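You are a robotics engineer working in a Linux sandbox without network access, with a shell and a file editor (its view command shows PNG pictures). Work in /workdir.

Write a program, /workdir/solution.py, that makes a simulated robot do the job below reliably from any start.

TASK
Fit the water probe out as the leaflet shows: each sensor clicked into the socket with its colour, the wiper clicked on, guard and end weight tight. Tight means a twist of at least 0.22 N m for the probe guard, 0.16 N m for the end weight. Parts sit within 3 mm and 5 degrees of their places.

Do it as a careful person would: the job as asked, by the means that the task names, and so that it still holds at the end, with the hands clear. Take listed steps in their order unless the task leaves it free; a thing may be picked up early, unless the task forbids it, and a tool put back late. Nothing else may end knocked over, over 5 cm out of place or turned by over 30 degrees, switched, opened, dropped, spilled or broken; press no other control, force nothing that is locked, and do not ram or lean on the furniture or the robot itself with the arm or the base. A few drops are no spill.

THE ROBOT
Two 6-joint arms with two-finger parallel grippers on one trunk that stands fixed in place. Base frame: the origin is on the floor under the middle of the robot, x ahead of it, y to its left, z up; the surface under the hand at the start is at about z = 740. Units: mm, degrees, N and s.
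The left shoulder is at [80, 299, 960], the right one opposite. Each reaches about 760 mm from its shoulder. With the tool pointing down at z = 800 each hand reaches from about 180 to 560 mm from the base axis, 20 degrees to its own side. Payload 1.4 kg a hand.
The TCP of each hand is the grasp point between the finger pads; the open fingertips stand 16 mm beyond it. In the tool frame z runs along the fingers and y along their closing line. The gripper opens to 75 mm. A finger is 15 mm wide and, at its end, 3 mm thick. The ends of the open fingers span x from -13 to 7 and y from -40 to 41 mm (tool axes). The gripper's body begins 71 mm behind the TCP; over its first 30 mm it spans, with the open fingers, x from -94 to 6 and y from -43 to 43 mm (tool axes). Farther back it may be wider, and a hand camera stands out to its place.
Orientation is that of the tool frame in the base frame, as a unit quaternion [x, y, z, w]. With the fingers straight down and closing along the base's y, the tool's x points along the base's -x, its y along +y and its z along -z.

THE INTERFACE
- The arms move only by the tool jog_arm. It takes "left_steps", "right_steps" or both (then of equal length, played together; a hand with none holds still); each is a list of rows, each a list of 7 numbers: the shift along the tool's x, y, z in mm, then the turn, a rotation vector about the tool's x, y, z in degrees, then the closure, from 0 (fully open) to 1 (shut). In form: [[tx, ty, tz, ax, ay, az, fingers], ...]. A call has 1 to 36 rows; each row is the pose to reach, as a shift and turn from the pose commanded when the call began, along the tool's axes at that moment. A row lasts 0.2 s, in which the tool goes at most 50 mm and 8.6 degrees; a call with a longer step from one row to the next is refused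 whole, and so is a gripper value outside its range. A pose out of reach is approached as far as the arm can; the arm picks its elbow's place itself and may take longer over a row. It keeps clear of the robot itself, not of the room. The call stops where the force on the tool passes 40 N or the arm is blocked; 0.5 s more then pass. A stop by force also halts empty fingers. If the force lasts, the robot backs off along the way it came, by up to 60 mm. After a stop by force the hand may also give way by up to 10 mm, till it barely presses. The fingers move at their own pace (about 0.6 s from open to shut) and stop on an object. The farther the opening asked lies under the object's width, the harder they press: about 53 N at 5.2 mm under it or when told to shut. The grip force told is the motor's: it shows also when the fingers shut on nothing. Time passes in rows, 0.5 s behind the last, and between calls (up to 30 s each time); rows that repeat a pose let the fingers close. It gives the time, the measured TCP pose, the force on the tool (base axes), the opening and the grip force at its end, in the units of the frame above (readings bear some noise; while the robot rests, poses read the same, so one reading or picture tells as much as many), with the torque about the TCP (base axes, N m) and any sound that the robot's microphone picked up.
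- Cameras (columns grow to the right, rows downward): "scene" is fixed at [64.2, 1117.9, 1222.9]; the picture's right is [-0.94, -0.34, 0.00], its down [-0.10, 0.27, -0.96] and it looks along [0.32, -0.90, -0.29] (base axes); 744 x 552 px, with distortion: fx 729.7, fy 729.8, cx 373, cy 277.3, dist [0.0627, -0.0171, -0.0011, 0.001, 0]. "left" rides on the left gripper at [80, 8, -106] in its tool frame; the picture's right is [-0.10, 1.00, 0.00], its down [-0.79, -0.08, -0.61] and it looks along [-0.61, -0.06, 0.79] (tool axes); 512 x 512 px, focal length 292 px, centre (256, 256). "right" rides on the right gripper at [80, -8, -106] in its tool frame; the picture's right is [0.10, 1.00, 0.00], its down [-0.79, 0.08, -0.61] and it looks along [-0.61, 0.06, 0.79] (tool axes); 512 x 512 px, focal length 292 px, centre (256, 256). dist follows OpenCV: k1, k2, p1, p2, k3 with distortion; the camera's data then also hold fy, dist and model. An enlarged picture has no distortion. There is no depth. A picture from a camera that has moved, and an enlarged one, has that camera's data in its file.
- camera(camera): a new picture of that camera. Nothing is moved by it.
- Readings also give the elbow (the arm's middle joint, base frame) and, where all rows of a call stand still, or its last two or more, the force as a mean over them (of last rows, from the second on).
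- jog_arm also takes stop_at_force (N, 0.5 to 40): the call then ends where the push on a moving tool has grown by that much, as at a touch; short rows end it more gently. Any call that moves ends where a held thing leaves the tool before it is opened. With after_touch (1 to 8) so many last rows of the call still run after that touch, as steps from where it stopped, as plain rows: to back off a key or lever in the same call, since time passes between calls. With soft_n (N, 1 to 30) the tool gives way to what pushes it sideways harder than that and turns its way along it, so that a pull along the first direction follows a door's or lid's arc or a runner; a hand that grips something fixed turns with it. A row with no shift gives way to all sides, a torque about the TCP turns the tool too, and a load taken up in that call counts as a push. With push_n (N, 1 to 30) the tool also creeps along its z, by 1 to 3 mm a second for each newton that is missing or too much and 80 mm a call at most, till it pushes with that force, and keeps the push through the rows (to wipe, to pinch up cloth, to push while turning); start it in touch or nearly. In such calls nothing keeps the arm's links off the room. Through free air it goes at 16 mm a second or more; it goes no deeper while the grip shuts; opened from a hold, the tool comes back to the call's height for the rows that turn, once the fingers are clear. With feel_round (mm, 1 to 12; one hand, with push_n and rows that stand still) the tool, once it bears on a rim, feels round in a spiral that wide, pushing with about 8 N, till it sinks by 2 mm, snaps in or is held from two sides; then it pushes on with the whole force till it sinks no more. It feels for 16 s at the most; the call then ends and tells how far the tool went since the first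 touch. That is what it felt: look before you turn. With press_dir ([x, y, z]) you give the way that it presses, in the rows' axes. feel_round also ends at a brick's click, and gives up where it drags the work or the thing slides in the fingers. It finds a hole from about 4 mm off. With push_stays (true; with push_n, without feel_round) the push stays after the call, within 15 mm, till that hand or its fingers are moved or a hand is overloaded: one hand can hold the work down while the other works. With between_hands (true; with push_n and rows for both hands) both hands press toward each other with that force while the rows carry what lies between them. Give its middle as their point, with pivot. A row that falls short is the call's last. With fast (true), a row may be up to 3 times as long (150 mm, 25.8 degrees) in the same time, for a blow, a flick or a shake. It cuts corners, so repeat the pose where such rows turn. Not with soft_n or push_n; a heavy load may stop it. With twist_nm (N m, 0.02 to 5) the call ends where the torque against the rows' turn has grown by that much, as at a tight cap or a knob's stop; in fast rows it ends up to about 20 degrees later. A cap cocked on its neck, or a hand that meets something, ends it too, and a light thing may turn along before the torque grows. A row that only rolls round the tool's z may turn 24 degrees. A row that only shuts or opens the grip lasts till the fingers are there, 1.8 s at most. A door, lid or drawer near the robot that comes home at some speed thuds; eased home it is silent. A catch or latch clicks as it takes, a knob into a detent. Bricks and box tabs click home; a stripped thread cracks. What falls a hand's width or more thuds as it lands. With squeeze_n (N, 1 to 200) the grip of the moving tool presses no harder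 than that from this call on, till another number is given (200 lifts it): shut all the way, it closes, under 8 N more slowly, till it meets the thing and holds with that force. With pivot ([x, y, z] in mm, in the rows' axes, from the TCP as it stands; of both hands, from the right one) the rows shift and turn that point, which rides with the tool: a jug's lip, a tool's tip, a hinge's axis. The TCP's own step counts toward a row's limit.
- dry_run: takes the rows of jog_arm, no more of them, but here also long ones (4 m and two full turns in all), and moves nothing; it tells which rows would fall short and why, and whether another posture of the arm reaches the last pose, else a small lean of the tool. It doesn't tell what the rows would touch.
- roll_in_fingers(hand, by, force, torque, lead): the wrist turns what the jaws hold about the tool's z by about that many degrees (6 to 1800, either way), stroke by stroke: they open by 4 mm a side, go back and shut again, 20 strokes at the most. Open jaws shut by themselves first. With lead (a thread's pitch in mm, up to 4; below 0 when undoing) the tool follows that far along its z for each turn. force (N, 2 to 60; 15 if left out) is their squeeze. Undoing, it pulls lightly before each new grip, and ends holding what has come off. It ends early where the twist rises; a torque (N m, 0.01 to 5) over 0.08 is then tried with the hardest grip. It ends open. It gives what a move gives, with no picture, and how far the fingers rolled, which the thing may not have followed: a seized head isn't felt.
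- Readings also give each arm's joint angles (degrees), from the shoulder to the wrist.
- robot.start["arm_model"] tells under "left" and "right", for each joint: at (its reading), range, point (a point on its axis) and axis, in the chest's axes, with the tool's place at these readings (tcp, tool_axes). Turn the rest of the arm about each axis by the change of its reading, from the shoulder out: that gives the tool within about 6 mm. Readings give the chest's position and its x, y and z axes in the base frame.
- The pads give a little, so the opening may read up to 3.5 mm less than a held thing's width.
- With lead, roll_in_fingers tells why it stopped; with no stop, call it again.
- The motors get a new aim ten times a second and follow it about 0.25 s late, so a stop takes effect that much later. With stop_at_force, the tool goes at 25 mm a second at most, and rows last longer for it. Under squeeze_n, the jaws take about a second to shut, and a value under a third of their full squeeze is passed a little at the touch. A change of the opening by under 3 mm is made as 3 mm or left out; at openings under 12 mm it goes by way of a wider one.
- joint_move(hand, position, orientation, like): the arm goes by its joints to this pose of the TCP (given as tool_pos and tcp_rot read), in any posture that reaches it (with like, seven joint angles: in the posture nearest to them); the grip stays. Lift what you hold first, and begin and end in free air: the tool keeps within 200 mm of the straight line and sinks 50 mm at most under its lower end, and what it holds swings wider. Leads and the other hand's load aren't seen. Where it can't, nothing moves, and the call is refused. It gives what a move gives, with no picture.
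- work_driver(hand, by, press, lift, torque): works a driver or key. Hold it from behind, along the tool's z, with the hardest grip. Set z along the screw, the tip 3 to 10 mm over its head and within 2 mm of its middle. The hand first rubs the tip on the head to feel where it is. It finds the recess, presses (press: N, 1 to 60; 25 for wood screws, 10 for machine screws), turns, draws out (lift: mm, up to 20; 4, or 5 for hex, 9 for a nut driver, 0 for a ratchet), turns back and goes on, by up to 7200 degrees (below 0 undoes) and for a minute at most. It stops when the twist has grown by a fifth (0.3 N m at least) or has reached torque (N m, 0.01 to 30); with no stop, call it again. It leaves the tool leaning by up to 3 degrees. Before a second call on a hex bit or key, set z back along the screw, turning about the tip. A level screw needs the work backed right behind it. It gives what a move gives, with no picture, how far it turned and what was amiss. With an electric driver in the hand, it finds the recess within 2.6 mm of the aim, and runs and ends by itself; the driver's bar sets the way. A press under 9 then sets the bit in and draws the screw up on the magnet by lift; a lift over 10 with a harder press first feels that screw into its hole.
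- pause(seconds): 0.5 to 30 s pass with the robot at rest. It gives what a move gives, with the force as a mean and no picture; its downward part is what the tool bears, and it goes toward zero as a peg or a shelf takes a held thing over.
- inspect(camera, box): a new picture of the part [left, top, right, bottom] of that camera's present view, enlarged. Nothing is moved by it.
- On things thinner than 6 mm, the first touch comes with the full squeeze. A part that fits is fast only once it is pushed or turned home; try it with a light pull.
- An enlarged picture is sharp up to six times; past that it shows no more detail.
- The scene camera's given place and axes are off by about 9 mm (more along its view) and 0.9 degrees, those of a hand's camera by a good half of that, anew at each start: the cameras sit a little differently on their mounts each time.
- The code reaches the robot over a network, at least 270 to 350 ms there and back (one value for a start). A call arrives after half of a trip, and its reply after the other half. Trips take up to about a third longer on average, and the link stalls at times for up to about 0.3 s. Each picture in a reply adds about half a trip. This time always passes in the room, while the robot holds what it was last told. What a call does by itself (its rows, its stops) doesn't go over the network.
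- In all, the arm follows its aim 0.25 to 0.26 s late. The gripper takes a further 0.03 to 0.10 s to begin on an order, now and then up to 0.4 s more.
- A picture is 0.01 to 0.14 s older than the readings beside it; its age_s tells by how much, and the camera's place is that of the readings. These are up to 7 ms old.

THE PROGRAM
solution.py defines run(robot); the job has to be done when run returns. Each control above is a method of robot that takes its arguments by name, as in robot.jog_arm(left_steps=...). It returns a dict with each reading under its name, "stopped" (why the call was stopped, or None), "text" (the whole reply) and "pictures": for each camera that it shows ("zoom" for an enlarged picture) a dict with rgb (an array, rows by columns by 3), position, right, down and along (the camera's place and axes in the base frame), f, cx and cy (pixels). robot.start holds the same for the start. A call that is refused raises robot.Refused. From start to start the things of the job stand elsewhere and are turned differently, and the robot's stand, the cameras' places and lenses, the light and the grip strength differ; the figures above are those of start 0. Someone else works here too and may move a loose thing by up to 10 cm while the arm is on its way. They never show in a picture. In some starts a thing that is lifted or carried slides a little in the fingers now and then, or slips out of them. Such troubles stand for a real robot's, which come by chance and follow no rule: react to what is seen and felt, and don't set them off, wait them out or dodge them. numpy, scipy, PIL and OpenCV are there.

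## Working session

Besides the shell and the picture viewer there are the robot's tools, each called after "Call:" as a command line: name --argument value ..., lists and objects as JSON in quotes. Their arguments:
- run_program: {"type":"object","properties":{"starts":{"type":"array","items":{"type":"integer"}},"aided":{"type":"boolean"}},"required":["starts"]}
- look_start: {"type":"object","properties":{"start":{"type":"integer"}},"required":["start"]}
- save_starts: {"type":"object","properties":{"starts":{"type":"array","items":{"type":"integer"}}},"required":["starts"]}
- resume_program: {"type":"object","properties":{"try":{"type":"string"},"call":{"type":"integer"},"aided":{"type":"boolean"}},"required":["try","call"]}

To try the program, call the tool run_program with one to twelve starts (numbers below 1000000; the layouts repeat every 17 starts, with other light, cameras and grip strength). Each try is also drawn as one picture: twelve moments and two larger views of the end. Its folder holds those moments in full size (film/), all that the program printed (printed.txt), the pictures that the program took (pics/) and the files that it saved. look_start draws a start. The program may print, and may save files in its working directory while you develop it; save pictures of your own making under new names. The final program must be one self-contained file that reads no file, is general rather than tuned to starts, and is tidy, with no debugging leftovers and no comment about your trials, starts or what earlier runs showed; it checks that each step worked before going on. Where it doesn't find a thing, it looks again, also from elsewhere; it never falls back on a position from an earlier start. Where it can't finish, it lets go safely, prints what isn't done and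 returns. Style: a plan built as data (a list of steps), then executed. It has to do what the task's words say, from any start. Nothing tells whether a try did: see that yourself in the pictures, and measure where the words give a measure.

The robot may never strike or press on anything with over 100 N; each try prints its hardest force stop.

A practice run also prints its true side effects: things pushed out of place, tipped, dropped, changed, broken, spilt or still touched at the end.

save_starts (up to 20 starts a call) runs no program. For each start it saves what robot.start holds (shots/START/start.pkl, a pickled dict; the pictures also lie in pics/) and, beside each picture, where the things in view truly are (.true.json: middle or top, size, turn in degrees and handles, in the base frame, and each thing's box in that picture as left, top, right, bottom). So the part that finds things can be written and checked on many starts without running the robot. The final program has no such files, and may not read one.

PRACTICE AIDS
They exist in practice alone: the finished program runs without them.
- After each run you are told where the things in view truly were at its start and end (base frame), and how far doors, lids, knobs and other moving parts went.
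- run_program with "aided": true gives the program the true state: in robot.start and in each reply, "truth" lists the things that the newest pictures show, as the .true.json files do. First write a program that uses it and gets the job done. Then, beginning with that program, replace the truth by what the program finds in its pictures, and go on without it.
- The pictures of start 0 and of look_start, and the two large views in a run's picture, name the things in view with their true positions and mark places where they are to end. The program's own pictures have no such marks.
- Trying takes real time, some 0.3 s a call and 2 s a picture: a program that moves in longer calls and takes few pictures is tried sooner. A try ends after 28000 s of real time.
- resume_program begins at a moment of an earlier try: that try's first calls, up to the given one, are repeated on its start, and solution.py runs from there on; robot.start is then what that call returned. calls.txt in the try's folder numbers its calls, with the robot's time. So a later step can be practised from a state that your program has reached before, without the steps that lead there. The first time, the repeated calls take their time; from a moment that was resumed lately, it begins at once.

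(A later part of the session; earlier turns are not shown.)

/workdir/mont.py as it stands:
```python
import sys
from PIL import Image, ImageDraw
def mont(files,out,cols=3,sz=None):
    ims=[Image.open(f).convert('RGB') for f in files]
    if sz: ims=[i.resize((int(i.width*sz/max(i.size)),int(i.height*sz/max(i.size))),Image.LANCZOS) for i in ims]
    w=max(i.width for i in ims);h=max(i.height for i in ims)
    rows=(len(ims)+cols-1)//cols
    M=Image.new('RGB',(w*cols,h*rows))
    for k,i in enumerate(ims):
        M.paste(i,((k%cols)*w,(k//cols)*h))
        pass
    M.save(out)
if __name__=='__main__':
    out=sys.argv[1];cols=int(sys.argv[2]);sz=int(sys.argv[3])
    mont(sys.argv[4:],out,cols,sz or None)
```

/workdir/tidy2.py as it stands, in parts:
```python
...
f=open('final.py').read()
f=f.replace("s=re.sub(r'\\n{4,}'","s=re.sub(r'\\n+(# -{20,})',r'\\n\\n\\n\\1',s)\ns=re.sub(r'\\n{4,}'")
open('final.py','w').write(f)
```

Call:
run_program --starts '[226,227,228,229,230,232,233,234,236,237,238,242]'

```text
start 226: the program ran to its end; ended at 989 s after 597 calls; force stops 0; side effects: none; picture: runs/083_start226/film.png
truly, at the start (base frame, mm): bumper ring middle [458.0, -236.0, 745.0], turned -123.0 degrees; green oxygen sensor middle [441.0, 296.0, 783.0], turned -103.0 degrees; blue acidity sensor middle [433.0, 261.0, 783.0], turned -103.0 degrees; yellow turbidity sensor middle [425.0, 226.0, 783.0], turned -103.0 degrees; red conductivity sensor middle [417.0, 191.0, 783.0], turned -103.0 degrees; wiper shaft middle [408.0, 156.0, 795.0], turned -103.0 degrees; wiper brush middle [397.0, 110.0, 780.0], turned -103.0 degrees; probe guard middle [618.0, 14.0, 769.0], turned 42.0 degrees; end weight middle [491.0, -87.0,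 750.0], turned -93.0 degrees; silicone bung middle [470.0, 665.0, 753.0], turned -90.0 degrees; funnel lid middle [535.0, 605.0, 753.0], turned -90.0 degrees; sensor holder middle [420.0, 204.0, 765.0], turned -103.0 degrees; filter funnel middle [540.0, 725.0, 779.0], turned -90.0 degrees
truly, at the end (base frame, mm): bumper ring middle [510.0, 110.0, 830.0], turned -98.0 degrees; green oxygen sensor middle [522.0, 98.0, 877.0], turned -129.0 degrees; blue acidity sensor middle [498.0, 122.0, 877.0], turned -145.0 degrees; yellow turbidity sensor middle [522.0, 122.0, 877.0], turned -169.0 degrees; red conductivity sensor middle [498.0, 98.0, 877.0], turned -101.0 degrees; wiper shaft middle [510.0, 110.0, 889.0], turned -76.0 degrees; wiper brush middle [510.0, 103.0, 931.0], turned -91.0 degrees; probe guard middle [510.0, 110.0, 902.0], turned -116.0 degrees; end weight middle [510.0, 110.0, 971.0], turned -73.0 degrees
The probe guard is tight at 0.53 N m.
The end weight is tight at 0.65 N m.
The probe is fitted out.

start 227: the program ran to its end; ended at 1087 s after 656 calls; force stops 0; side effects: none; picture: runs/083_start227/film.png
truly, at the start (base frame, mm): bumper ring middle [664.0, 9.0, 745.0], turned 36.0 degrees; green oxygen sensor middle [432.0, 258.0, 783.0], turned -77.0 degrees; blue acidity sensor middle [440.0, 223.0, 783.0], turned -77.0 degrees; yellow turbidity sensor middle [448.0, 188.0, 783.0], turned -77.0 degrees; red conductivity sensor middle [456.0, 153.0, 783.0], turned -77.0 degrees; wiper shaft middle [464.0, 117.0, 795.0], turned -77.0 degrees; wiper brush middle [474.0, 72.0, 780.0], turned -77.0 degrees; probe guard middle [489.0, -191.0, 769.0], turned -167.0 degrees; end weight middle [525.0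, -362.0, 750.0], turned -115.0 degrees; sensor holder middle [453.0, 166.0, 765.0], turned -77.0 degrees
truly, at the end (base frame, mm): bumper ring middle [560.0, -40.0, 830.0], turned 10.0 degrees; green oxygen sensor middle [572.0, -52.0, 877.0], turned -108.0 degrees; blue acidity sensor middle [548.0, -29.0, 877.0], turned -115.0 degrees; yellow turbidity sensor middle [572.0, -29.0, 877.0], turned -132.0 degrees; red conductivity sensor middle [548.0, -52.0, 877.0], turned -77.0 degrees; wiper shaft middle [560.0, -40.0, 889.0], turned -123.0 degrees; wiper brush middle [560.0, -47.0, 931.0], turned -91.0 degrees; probe guard middle [560.0, -40.0, 902.0], turned -141.0 degrees; end weight middle [560.0, -40.0, 971.0], turned -76.0 degrees
The probe guard is tight at 0.45 N m.
The end weight is tight at 0.43 N m.
The probe is fitted out.

start 228: the program ran to its end; ended at 950 s after 569 calls; force stops 0; side effects: none; picture: runs/083_start228/film.png
truly, at the start (base frame, mm): bumper ring middle [423.0, -287.0, 745.0], turned 90.0 degrees; green oxygen sensor middle [511.0, 294.0, 783.0], turned -108.0 degrees; blue acidity sensor middle [500.0, 260.0, 783.0], turned -108.0 degrees; yellow turbidity sensor middle [488.0, 226.0, 783.0], turned -108.0 degrees; red conductivity sensor middle [477.0, 192.0, 783.0], turned -108.0 degrees; wiper shaft middle [466.0, 157.0, 795.0], turned -108.0 degrees; wiper brush middle [451.0, 113.0, 780.0], turned -108.0 degrees; probe guard middle [592.0, -256.0, 769.0], turned 77.0 degrees; end weight middle [380.0, -189.0, 750.0], turned -82.0 degrees; silicone bung middle [470.0, 565.0, 753.0], turned -90.0 degrees; funnel lid middle [535.0, 505.0, 753.0], turned -90.0 degrees; filter funnel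 middle [540.0, 625.0, 779.0], turned -90.0 degrees; sensor holder middle [481.0, 205.0, 765.0], turned -108.0 degrees; suction flask middle [505.0, 748.0, 795.0], turned -90.0 degrees
truly, at the end (base frame, mm): green oxygen sensor middle [522.0, -2.0, 877.0], turned -141.0 degrees; blue acidity sensor middle [498.0, 22.0, 877.0], turned -149.0 degrees; yellow turbidity sensor middle [522.0, 22.0, 877.0], turned -173.0 degrees; red conductivity sensor middle [498.0, -2.0, 877.0], turned -114.0 degrees; wiper shaft middle [510.0, 10.0, 889.0], turned -87.0 degrees; wiper brush middle [510.0, 3.0, 931.0], turned -89.0 degrees; probe guard middle [510.0, 10.0, 902.0], turned -134.0 degrees; end weight middle [510.0, 10.0, 971.0], turned -58.0 degrees; silicone bung middle [470.0, 565.0, 753.0], turned -90.0 degrees
The probe guard is tight at 0.86 N m.
The end weight is tight at 0.58 N m.
The probe is fitted out.

start 229: the program ran to its end; ended at 1073 s after 648 calls; force stops 0; side effects: none; picture: runs/083_start229/film.png
truly, at the start (base frame, mm): bumper ring middle [401.0, 19.0, 745.0], turned -25.0 degrees; green oxygen sensor middle [421.0, 316.0, 783.0], turned -94.0 degrees; blue acidity sensor middle [419.0, 280.0, 783.0], turned -94.0 degrees; yellow turbidity sensor middle [416.0, 244.0, 783.0], turned -94.0 degrees; red conductivity sensor middle [414.0, 208.0, 783.0], turned -94.0 degrees; wiper shaft middle [411.0, 172.0, 795.0], turned -94.0 degrees; wiper brush middle [408.0, 126.0, 780.0], turned -94.0 degrees; probe guard middle [360.0, -226.0, 769.0], turned 165.0 degrees; end weight middle [560.0, -245.0, 750.0], turned 71.0 degrees; sensor holder middle [415.0, 222.0, 765.0], turned -94.0 degrees; probe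 leaflet middle [704.0, 75.0, 873.0], turned -84.0 degrees
truly, at the end (base frame, mm): bumper ring middle [510.0, 10.0, 830.0], turned -39.0 degrees; green oxygen sensor middle [522.0, -2.0, 877.0], turned -137.0 degrees; blue acidity sensor middle [498.0, 21.0, 877.0], turned -171.0 degrees; yellow turbidity sensor middle [522.0, 21.0, 877.0], turned -153.0 degrees; red conductivity sensor middle [498.0, -2.0, 877.0], turned -98.0 degrees; wiper shaft middle [510.0, 10.0, 889.0], turned -75.0 degrees; wiper brush middle [510.0, 3.0, 931.0], turned -92.0 degrees; probe guard middle [510.0, 10.0, 902.0], turned -140.0 degrees; end weight middle [510.0, 10.0, 971.0], turned 100.0 degrees; silicone bung middle [470.0, 565.0, 753.0], turned -90.0 degrees
The probe guard is tight at 0.70 N m.
The end weight is tight at 0.58 N m.
The probe is fitted out.

start 230: the program ran to its end; ended at 1037 s after 634 calls; force stops 0; side effects: none; picture: runs/083_start230/film.png
truly, at the start (base frame, mm): bumper ring middle [387.0, -39.0, 745.0], turned 122.0 degrees; green oxygen sensor middle [452.0, 284.0, 783.0], turned -129.0 degrees; blue acidity sensor middle [429.0, 256.0, 783.0], turned -129.0 degrees; yellow turbidity sensor middle [407.0, 228.0, 783.0], turned -129.0 degrees; red conductivity sensor middle [384.0, 200.0, 783.0], turned -129.0 degrees; wiper shaft middle [361.0, 172.0, 795.0], turned -129.0 degrees; wiper brush middle [332.0, 136.0, 780.0], turned -129.0 degrees; probe guard middle [550.0, -159.0, 769.0], turned -170.0 degrees; end weight middle [622.0, 64.0, 750.0], turned 3.0 degrees; sensor holder middle [393.0, 211.0, 765.0], turned -129.0 degrees
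truly, at the end (base frame, mm): bumper ring middle [510.0, 109.0, 830.0], turned 140.0 degrees; green oxygen sensor middle [522.0, 98.0, 877.0], turned -137.0 degrees; blue acidity sensor middle [498.0, 121.0, 877.0], turned -170.0 degrees; yellow turbidity sensor middle [522.0, 121.0, 877.0], turned 166.0 degrees; red conductivity sensor middle [498.0, 98.0, 877.0], turned -119.0 degrees; wiper shaft middle [510.0, 110.0, 889.0], turned -105.0 degrees; wiper brush middle [510.0, 103.0, 931.0], turned -89.0 degrees; probe guard middle [510.0, 110.0, 902.0], turned -131.0 degrees; end weight middle [510.0, 110.0, 971.0], turned -14.0 degrees; sensor holder middle [393.0, 210.0, 765.0], turned -129.0 degrees
The probe guard is tight at 0.62 N m.
The end weight is tight at 0.72 N m.
The probe is fitted out.

start 232: the program ran to its end; ended at 1029 s after 632 calls; force stops 0; side effects: none; picture: runs/083_start232/film.png
truly, at the start (base frame, mm): bumper ring middle [686.0, -13.0, 745.0], turned 112.0 degrees; green oxygen sensor middle [550.0, 300.0, 783.0], turned -123.0 degrees; blue acidity sensor middle [530.0, 270.0, 783.0], turned -123.0 degrees; yellow turbidity sensor middle [510.0, 240.0, 783.0], turned -123.0 degrees; red conductivity sensor middle [491.0, 210.0, 783.0], turned -123.0 degrees; wiper shaft middle [471.0, 180.0, 795.0], turned -123.0 degrees; wiper brush middle [445.0, 141.0, 780.0], turned -123.0 degrees; probe guard middle [526.0, -207.0, 769.0], turned 173.0 degrees; end weight middle [420.0, -316.0, 750.0], turned -10.0 degrees; silicone bung middle [520.0, 515.0, 753.0], turned -90.0 degrees; filter funnel middle [590.0, 575.0, 779.0], turned -90.0 degrees; funnel lid middle [585.0, 455.0, 753.0], turned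 -90.0 degrees; suction flask middle [555.0, 697.0, 795.0], turned -90.0 degrees; sensor holder middle [498.0, 222.0, 765.0], turned -123.0 degrees
truly, at the end (base frame, mm): bumper ring middle [560.0, -40.0, 830.0], turned 100.0 degrees; green oxygen sensor middle [572.0, -52.0, 877.0], turned -153.0 degrees; blue acidity sensor middle [548.0, -29.0, 877.0], turned -162.0 degrees; yellow turbidity sensor middle [572.0, -29.0, 877.0], turned 176.0 degrees; red conductivity sensor middle [548.0, -52.0, 877.0], turned -124.0 degrees; wiper shaft middle [560.0, -40.0, 889.0], turned -167.0 degrees; wiper brush middle [560.0, -47.0, 931.0], turned -91.0 degrees; probe guard middle [560.0, -40.0, 902.0], turned -160.0 degrees; end weight middle [560.0, -40.0, 971.0], turned 24.0 degrees
The probe guard is tight at 0.55 N m.
The end weight is tight at 0.64 N m.
The probe is fitted out.

start 233: the program ran to its end; ended at 1003 s after 599 calls; force stops 0; side effects: none; picture: runs/083_start233/film.png
truly, at the start (base frame, mm): bumper ring middle [451.0, -437.0, 745.0], turned -137.0 degrees; green oxygen sensor middle [459.0, 266.0, 783.0], turned -92.0 degrees; blue acidity sensor middle [458.0, 230.0, 783.0], turned -92.0 degrees; yellow turbidity sensor middle [457.0, 194.0, 783.0], turned -92.0 degrees; red conductivity sensor middle [455.0, 158.0, 783.0], turned -92.0 degrees; wiper shaft middle [454.0, 122.0, 795.0], turned -92.0 degrees; wiper brush middle [452.0, 75.0, 780.0], turned -92.0 degrees; probe guard middle [602.0, -227.0, 769.0], turned 50.0 degrees; end weight middle [447.0, -314.0, 750.0], turned -51.0 degrees; silicone bung middle [520.0, 515.0, 753.0], turned -90.0 degrees; funnel lid middle [585.0, 455.0, 753.0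], turned -90.0 degrees; sensor holder middle [456.0, 172.0, 765.0], turned -92.0 degrees; filter funnel middle [590.0, 575.0, 779.0], turned -90.0 degrees; suction flask middle [555.0, 697.0, 795.0], turned -90.0 degrees
truly, at the end (base frame, mm): bumper ring middle [560.0, -41.0, 830.0], turned -87.0 degrees; green oxygen sensor middle [572.0, -52.0, 877.0], turned -121.0 degrees; blue acidity sensor middle [548.0, -29.0, 877.0], turned -125.0 degrees; yellow turbidity sensor middle [572.0, -29.0, 877.0], turned -146.0 degrees; red conductivity sensor middle [548.0, -52.0, 877.0], turned -94.0 degrees; wiper shaft middle [560.0, -40.0, 889.0], turned -137.0 degrees; wiper brush middle [560.0, -47.0, 931.0], turned -90.0 degrees; probe guard middle [560.0, -40.0, 902.0], turned -92.0 degrees; end weight middle [560.0, -40.0, 971.0], turned -26.0 degrees
The probe guard is tight at 0.54 N m.
The end weight is tight at 0.69 N m.
The probe is fitted out.

start 234: the program ran to its end; ended at 1128 s after 679 calls; force stops 0; side effects: none; picture: runs/083_start234/film.png
truly, at the start (base frame, mm): bumper ring middle [342.0, 104.0, 745.0], turned -58.0 degrees; green oxygen sensor middle [490.0, 345.0, 783.0], turned -86.0 degrees; blue acidity sensor middle [492.0, 309.0, 783.0], turned -86.0 degrees; yellow turbidity sensor middle [495.0, 273.0, 783.0], turned -86.0 degrees; red conductivity sensor middle [497.0, 237.0, 783.0], turned -86.0 degrees; wiper shaft middle [500.0, 201.0, 795.0], turned -86.0 degrees; wiper brush middle [503.0, 155.0, 780.0], turned -86.0 degrees; probe guard middle [601.0, -195.0, 769.0], turned 76.0 degrees; end weight middle [623.0, -9.0, 750.0], turned -38.0 degrees; sensor holder middle [496.0,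 251.0, 765.0], turned -86.0 degrees
truly, at the end (base frame, mm): bumper ring middle [510.0, 60.0, 830.0], turned -68.0 degrees; green oxygen sensor middle [522.0, 48.0, 877.0], turned -122.0 degrees; blue acidity sensor middle [498.0, 71.0, 877.0], turned -130.0 degrees; yellow turbidity sensor middle [522.0, 71.0, 877.0], turned -155.0 degrees; red conductivity sensor middle [498.0, 48.0, 877.0], turned -96.0 degrees; wiper shaft middle [510.0, 60.0, 889.0], turned -75.0 degrees; wiper brush middle [510.0, 53.0, 931.0], turned -90.0 degrees; probe guard middle [510.0, 60.0, 902.0], turned -11.0 degrees; end weight middle [510.0, 60.0, 971.0], turned -23.0 degrees
Trying again: the probe guard is not where it was.
The probe guard is tight at 0.47 N m.
The end weight is tight at 0.44 N m.
The probe is fitted out.

start 236: the program ran to its end; ended at 1089 s after 654 calls; force stops 0; side effects: none; picture: runs/083_start236/film.png
truly, at the start (base frame, mm): bumper ring middle [580.0, -181.0, 745.0], turned -71.0 degrees; green oxygen sensor middle [436.0, 372.0, 783.0], turned -59.0 degrees; blue acidity sensor middle [455.0, 341.0, 783.0], turned -59.0 degrees; yellow turbidity sensor middle [474.0, 310.0, 783.0], turned -59.0 degrees; red conductivity sensor middle [493.0, 279.0, 783.0], turned -59.0 degrees; wiper shaft middle [511.0, 249.0, 795.0], turned -59.0 degrees; wiper brush middle [536.0, 209.0, 780.0], turned -59.0 degrees; probe guard middle [611.0, -53.0, 769.0], turned 21.0 degrees; end weight middle [371.0, -285.0, 750.0], turned -47.0 degrees; silicone bung middle [520.0, 615.0, 753.0], turned -90.0 degrees; sensor holder middle [485.0, 291.0, 765.0], turned -59.0 degrees; funnel lid middle [585.0, 555.0, 753.0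], turned -90.0 degrees
truly, at the end (base frame, mm): bumper ring middle [560.0, 59.0, 830.0], turned -41.0 degrees; green oxygen sensor middle [572.0, 48.0, 877.0], turned -96.0 degrees; blue acidity sensor middle [548.0, 71.0, 877.0], turned -110.0 degrees; yellow turbidity sensor middle [572.0, 71.0, 877.0], turned -145.0 degrees; red conductivity sensor middle [548.0, 48.0, 877.0], turned -80.0 degrees; wiper shaft middle [560.0, 60.0, 889.0], turned -42.0 degrees; wiper brush middle [560.0, 53.0, 931.0], turned -91.0 degrees; probe guard middle [560.0, 60.0, 902.0], turned 175.0 degrees; end weight middle [560.0, 60.0, 971.0], turned -12.0 degrees
The probe guard is tight at 0.61 N m.
The end weight is tight at 0.75 N m.
The probe is fitted out.

start 237: the program ran to its end; ended at 1113 s after 661 calls; force stops 1, the hardest at 40 N; side effects: none; picture: runs/083_start237/film.png
truly, at the start (base frame, mm): bumper ring middle [603.0, -249.0, 745.0], turned 18.0 degrees; green oxygen sensor middle [437.0, 287.0, 783.0], turned -82.0 degrees; blue acidity sensor middle [442.0, 251.0, 783.0], turned -82.0 degrees; yellow turbidity sensor middle [447.0, 215.0, 783.0], turned -82.0 degrees; red conductivity sensor middle [451.0, 180.0, 783.0], turned -82.0 degrees; wiper shaft middle [456.0, 144.0, 795.0], turned -82.0 degrees; wiper brush middle [462.0, 98.0, 780.0], turned -82.0 degrees; probe guard middle [424.0, -241.0, 769.0], turned 57.0 degrees; end weight middle [527.0, -431.0, 750.0], turned -124.0 degrees; silicone bung middle [520.0, 515.0, 753.0], turned -90.0 degrees; sensor holder middle [450.0, 194.0, 765.0], turned -82.0 degrees; funnel lid middle [585.0, 455.0, 753.0], turned -90.0 degrees; filter funnel middle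 [590.0, 575.0, 779.0], turned -90.0 degrees; suction flask middle [555.0, 697.0, 795.0], turned -90.0 degrees
truly, at the end (base frame, mm): bumper ring middle [560.0, -41.0, 830.0], turned 42.0 degrees; green oxygen sensor middle [572.0, -52.0, 877.0], turned -115.0 degrees; blue acidity sensor middle [548.0, -29.0, 877.0], turned -120.0 degrees; yellow turbidity sensor middle [572.0, -29.0, 877.0], turned -143.0 degrees; red conductivity sensor middle [548.0, -52.0, 877.0], turned -89.0 degrees; wiper shaft middle [560.0, -40.0, 889.0], turned -132.0 degrees; wiper brush middle [560.0, -47.0, 931.0], turned -90.0 degrees; probe guard middle [560.0, -40.0, 902.0], turned -156.0 degrees; end weight middle [560.0, -40.0, 971.0], turned -84.0 degrees
Trying again: the blue sensor has not clicked in.
The probe guard is tight at 0.65 N m.
The end weight is tight at 0.70 N m.
The probe is fitted out.

start 238: the program ran to its end; ended at 1011 s after 603 calls; force stops 0; side effects: none; picture: runs/083_start238/film.png
truly, at the start (base frame, mm): bumper ring middle [564.0, 150.0, 745.0], turned 98.0 degrees; green oxygen sensor middle [425.0, 318.0, 783.0], turned -117.0 degrees; blue acidity sensor middle [409.0, 286.0, 783.0], turned -117.0 degrees; yellow turbidity sensor middle [392.0, 254.0, 783.0], turned -117.0 degrees; red conductivity sensor middle [376.0, 222.0, 783.0], turned -117.0 degrees; wiper shaft middle [360.0, 190.0, 795.0], turned -117.0 degrees; wiper brush middle [338.0, 148.0, 780.0], turned -117.0 degrees; probe guard middle [497.0, -343.0, 769.0], turned -101.0 degrees; end weight middle [432.0, -19.0, 750.0], turned 49.0 degrees; sensor holder middle [382.0, 234.0, 765.0], turned -117.0 degrees; funnel lid middle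 [535.0, 505.0, 753.0], turned -90.0 degrees
truly, at the end (base frame, mm): bumper ring middle [510.0, 10.0, 830.0], turned 75.0 degrees; green oxygen sensor middle [522.0, -2.0, 877.0], turned -145.0 degrees; blue acidity sensor middle [498.0, 21.0, 877.0], turned -126.0 degrees; yellow turbidity sensor middle [522.0, 21.0, 877.0], turned -151.0 degrees; red conductivity sensor middle [498.0, -2.0, 877.0], turned -108.0 degrees; wiper shaft middle [510.0, 10.0, 889.0], turned -170.0 degrees; wiper brush middle [510.0, 3.0, 931.0], turned -88.0 degrees; probe guard middle [510.0, 10.0, 902.0], turned -146.0 degrees; end weight middle [510.0, 10.0, 971.0], turned 49.0 degrees; sensor holder middle [382.0, 235.0, 765.0], turned -117.0 degrees
The probe guard is tight at 0.44 N m.
The end weight is tight at 0.67 N m.
The probe is fitted out.

start 242: the program ran to its end; ended at 1017 s after 578 calls; force stops 0; side effects: none; picture: runs/083_start242/film.png
truly, at the start (base frame, mm): bumper ring middle [523.0, -282.0, 745.0], turned 63.0 degrees; green oxygen sensor middle [500.0, 262.0, 783.0], turned -103.0 degrees; blue acidity sensor middle [492.0, 227.0, 783.0], turned -103.0 degrees; yellow turbidity sensor middle [484.0, 192.0, 783.0], turned -103.0 degrees; red conductivity sensor middle [476.0, 157.0, 783.0], turned -103.0 degrees; wiper shaft middle [468.0, 122.0, 795.0], turned -103.0 degrees; wiper brush middle [457.0, 76.0, 780.0], turned -103.0 degrees; probe guard middle [540.0, -150.0, 769.0], turned 82.0 degrees; end weight middle [657.0, -3.0, 750.0], turned 26.0 degrees; sensor holder middle [479.0, 170.0, 765.0], turned -103.0 degrees; funnel lid middle [585.0, 555.0, 753.0], turned -90.0 degrees
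truly, at the end (base frame, mm): bumper ring middle [561.0, 60.0, 830.0], turned 105.0 degrees; green oxygen sensor middle [572.0, 48.0, 877.0], turned -129.0 degrees; blue acidity sensor middle [548.0, 71.0, 877.0], turned -139.0 degrees; yellow turbidity sensor middle [572.0, 71.0, 877.0], turned -161.0 degrees; red conductivity sensor middle [548.0, 48.0, 877.0], turned -100.0 degrees; wiper shaft middle [560.0, 60.0, 889.0], turned -76.0 degrees; wiper brush middle [560.0, 53.0, 931.0], turned -90.0 degrees; probe guard middle [560.0, 60.0, 902.0], turned -177.0 degrees; end weight middle [560.0, 60.0, 971.0], turned 24.0 degrees
The probe guard is tight at 0.44 N m.
The end weight is tight at 0.78 N m.
The probe is fitted out.
```

```bash
cd /workdir && cmp solution.py final_v4.py && echo same && ls runs/083_start228 runs/083_start228/film && cat runs/083_start228/printed.txt runs/083_start234/printed.txt && ls runs/083_start228/pics | tail -6
```

```text
same
runs/083_start228:
calls.txt
film
film.png
pics
printed.txt
solution.py

runs/083_start228/film:
00_0s.png
01_36s.png
02_76s.png
03_105s.png
04_159s.png
05_222s.png
06_309s.png
07_428s.png
08_596s.png
09_697s.png
10_820s.png
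11_950s.png
The probe guard is tight at 0.86 N m.
The end weight is tight at 0.58 N m.
The probe is fitted out.
Trying again: the probe guard is not where it was.
The probe guard is tight at 0.47 N m.
The end weight is tight at 0.44 N m.
The probe is fitted out.
602_zoom.json
602_zoom.png
610_zoom.json
610_zoom.png
620_zoom.json
620_zoom.png
```

View /workdir/runs/083_start228/film.png

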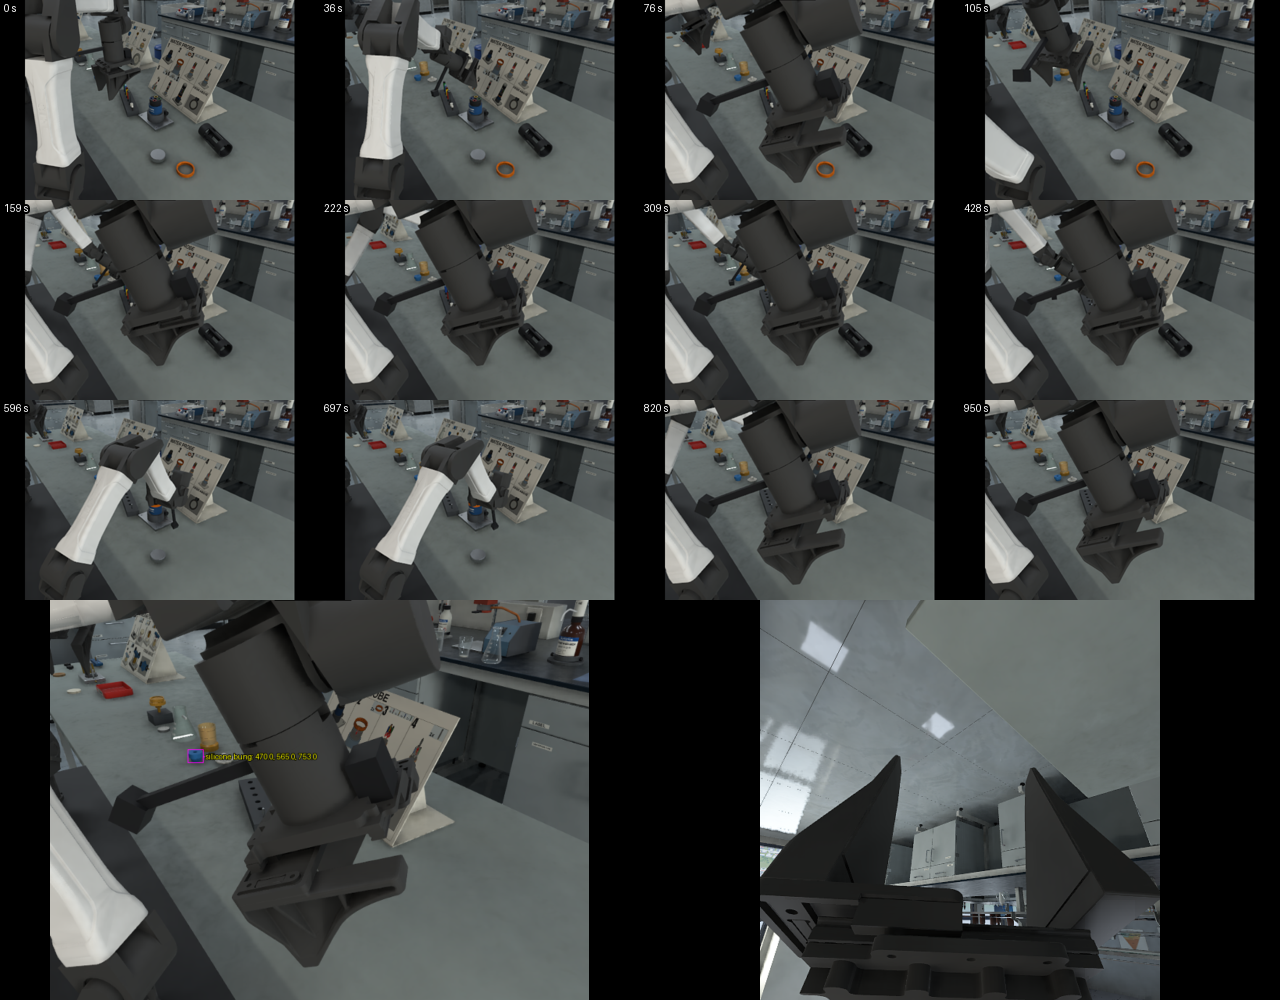

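```bash
cd /workdir && python3 - <<'E'
import glob,numpy as np
from PIL import Image
from mont import mont
F=sorted(glob.glob('runs/083_start228/pics/*_zoom.png'),key=lambda f:int(f.split('/')[-1].split('_')[0]))
def orange(f):
    a=np.array(Image.open(f).convert('RGB')).astype(int)
    return ((a[...,0]>1.5*a[...,1])&(a[...,1]>1.3*a[...,2])&(a[...,0]>70)).mean()
late=[(f,orange(f)) for f in F[-45:]]
pick=[f for f,o in late if o>0.004]
print([(f.split('/')[-1],round(o,3)) for f,o in late if o>0.004])
mont(pick[-4:]+F[-4:],'tmp/m.png',4,300)
E
grep -n -i -E "thud|left the|slip|stopp" runs/083_start*/calls.txt | cut -c1-200 | head -20; head -5 runs/083_start234/calls.txt | cut -c1-200
```

```text
[('358_zoom.png', np.float64(0.018)), ('360_zoom.png', np.float64(0.017)), ('362_zoom.png', np.float64(0.019)), ('364_zoom.png', np.float64(0.018)), ('368_zoom.png', np.float64(0.009)), ('394_zoom.png', np.float64(0.006)), ('397_zoom.png', np.float64(0.005)), ('423_zoom.png', np.float64(0.033)), ('432_zoom.png', np.float64(0.036)), ('439_zoom.png', np.float64(0.036)), ('447_zoom.png', np.float64(0.036)), ('454_zoom.png', np.float64(0.035)), ('462_zoom.png', np.float64(0.035)), ('469_zoom.png', np.float64(0.035)), ('476_zoom.png', np.float64(0.034)), ('485_zoom.png', np.float64(0.034)), ('492_zoom.png', np.float64(0.034)), ('500_zoom.png', np.float64(0.034)), ('510_zoom.png', np.float64(0.034))]
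1 1.6 s jog_arm
2 1.9 s inspect
3 5.2 s jog_arm
4 5.5 s inspect
5 8.4 s jog_arm
```

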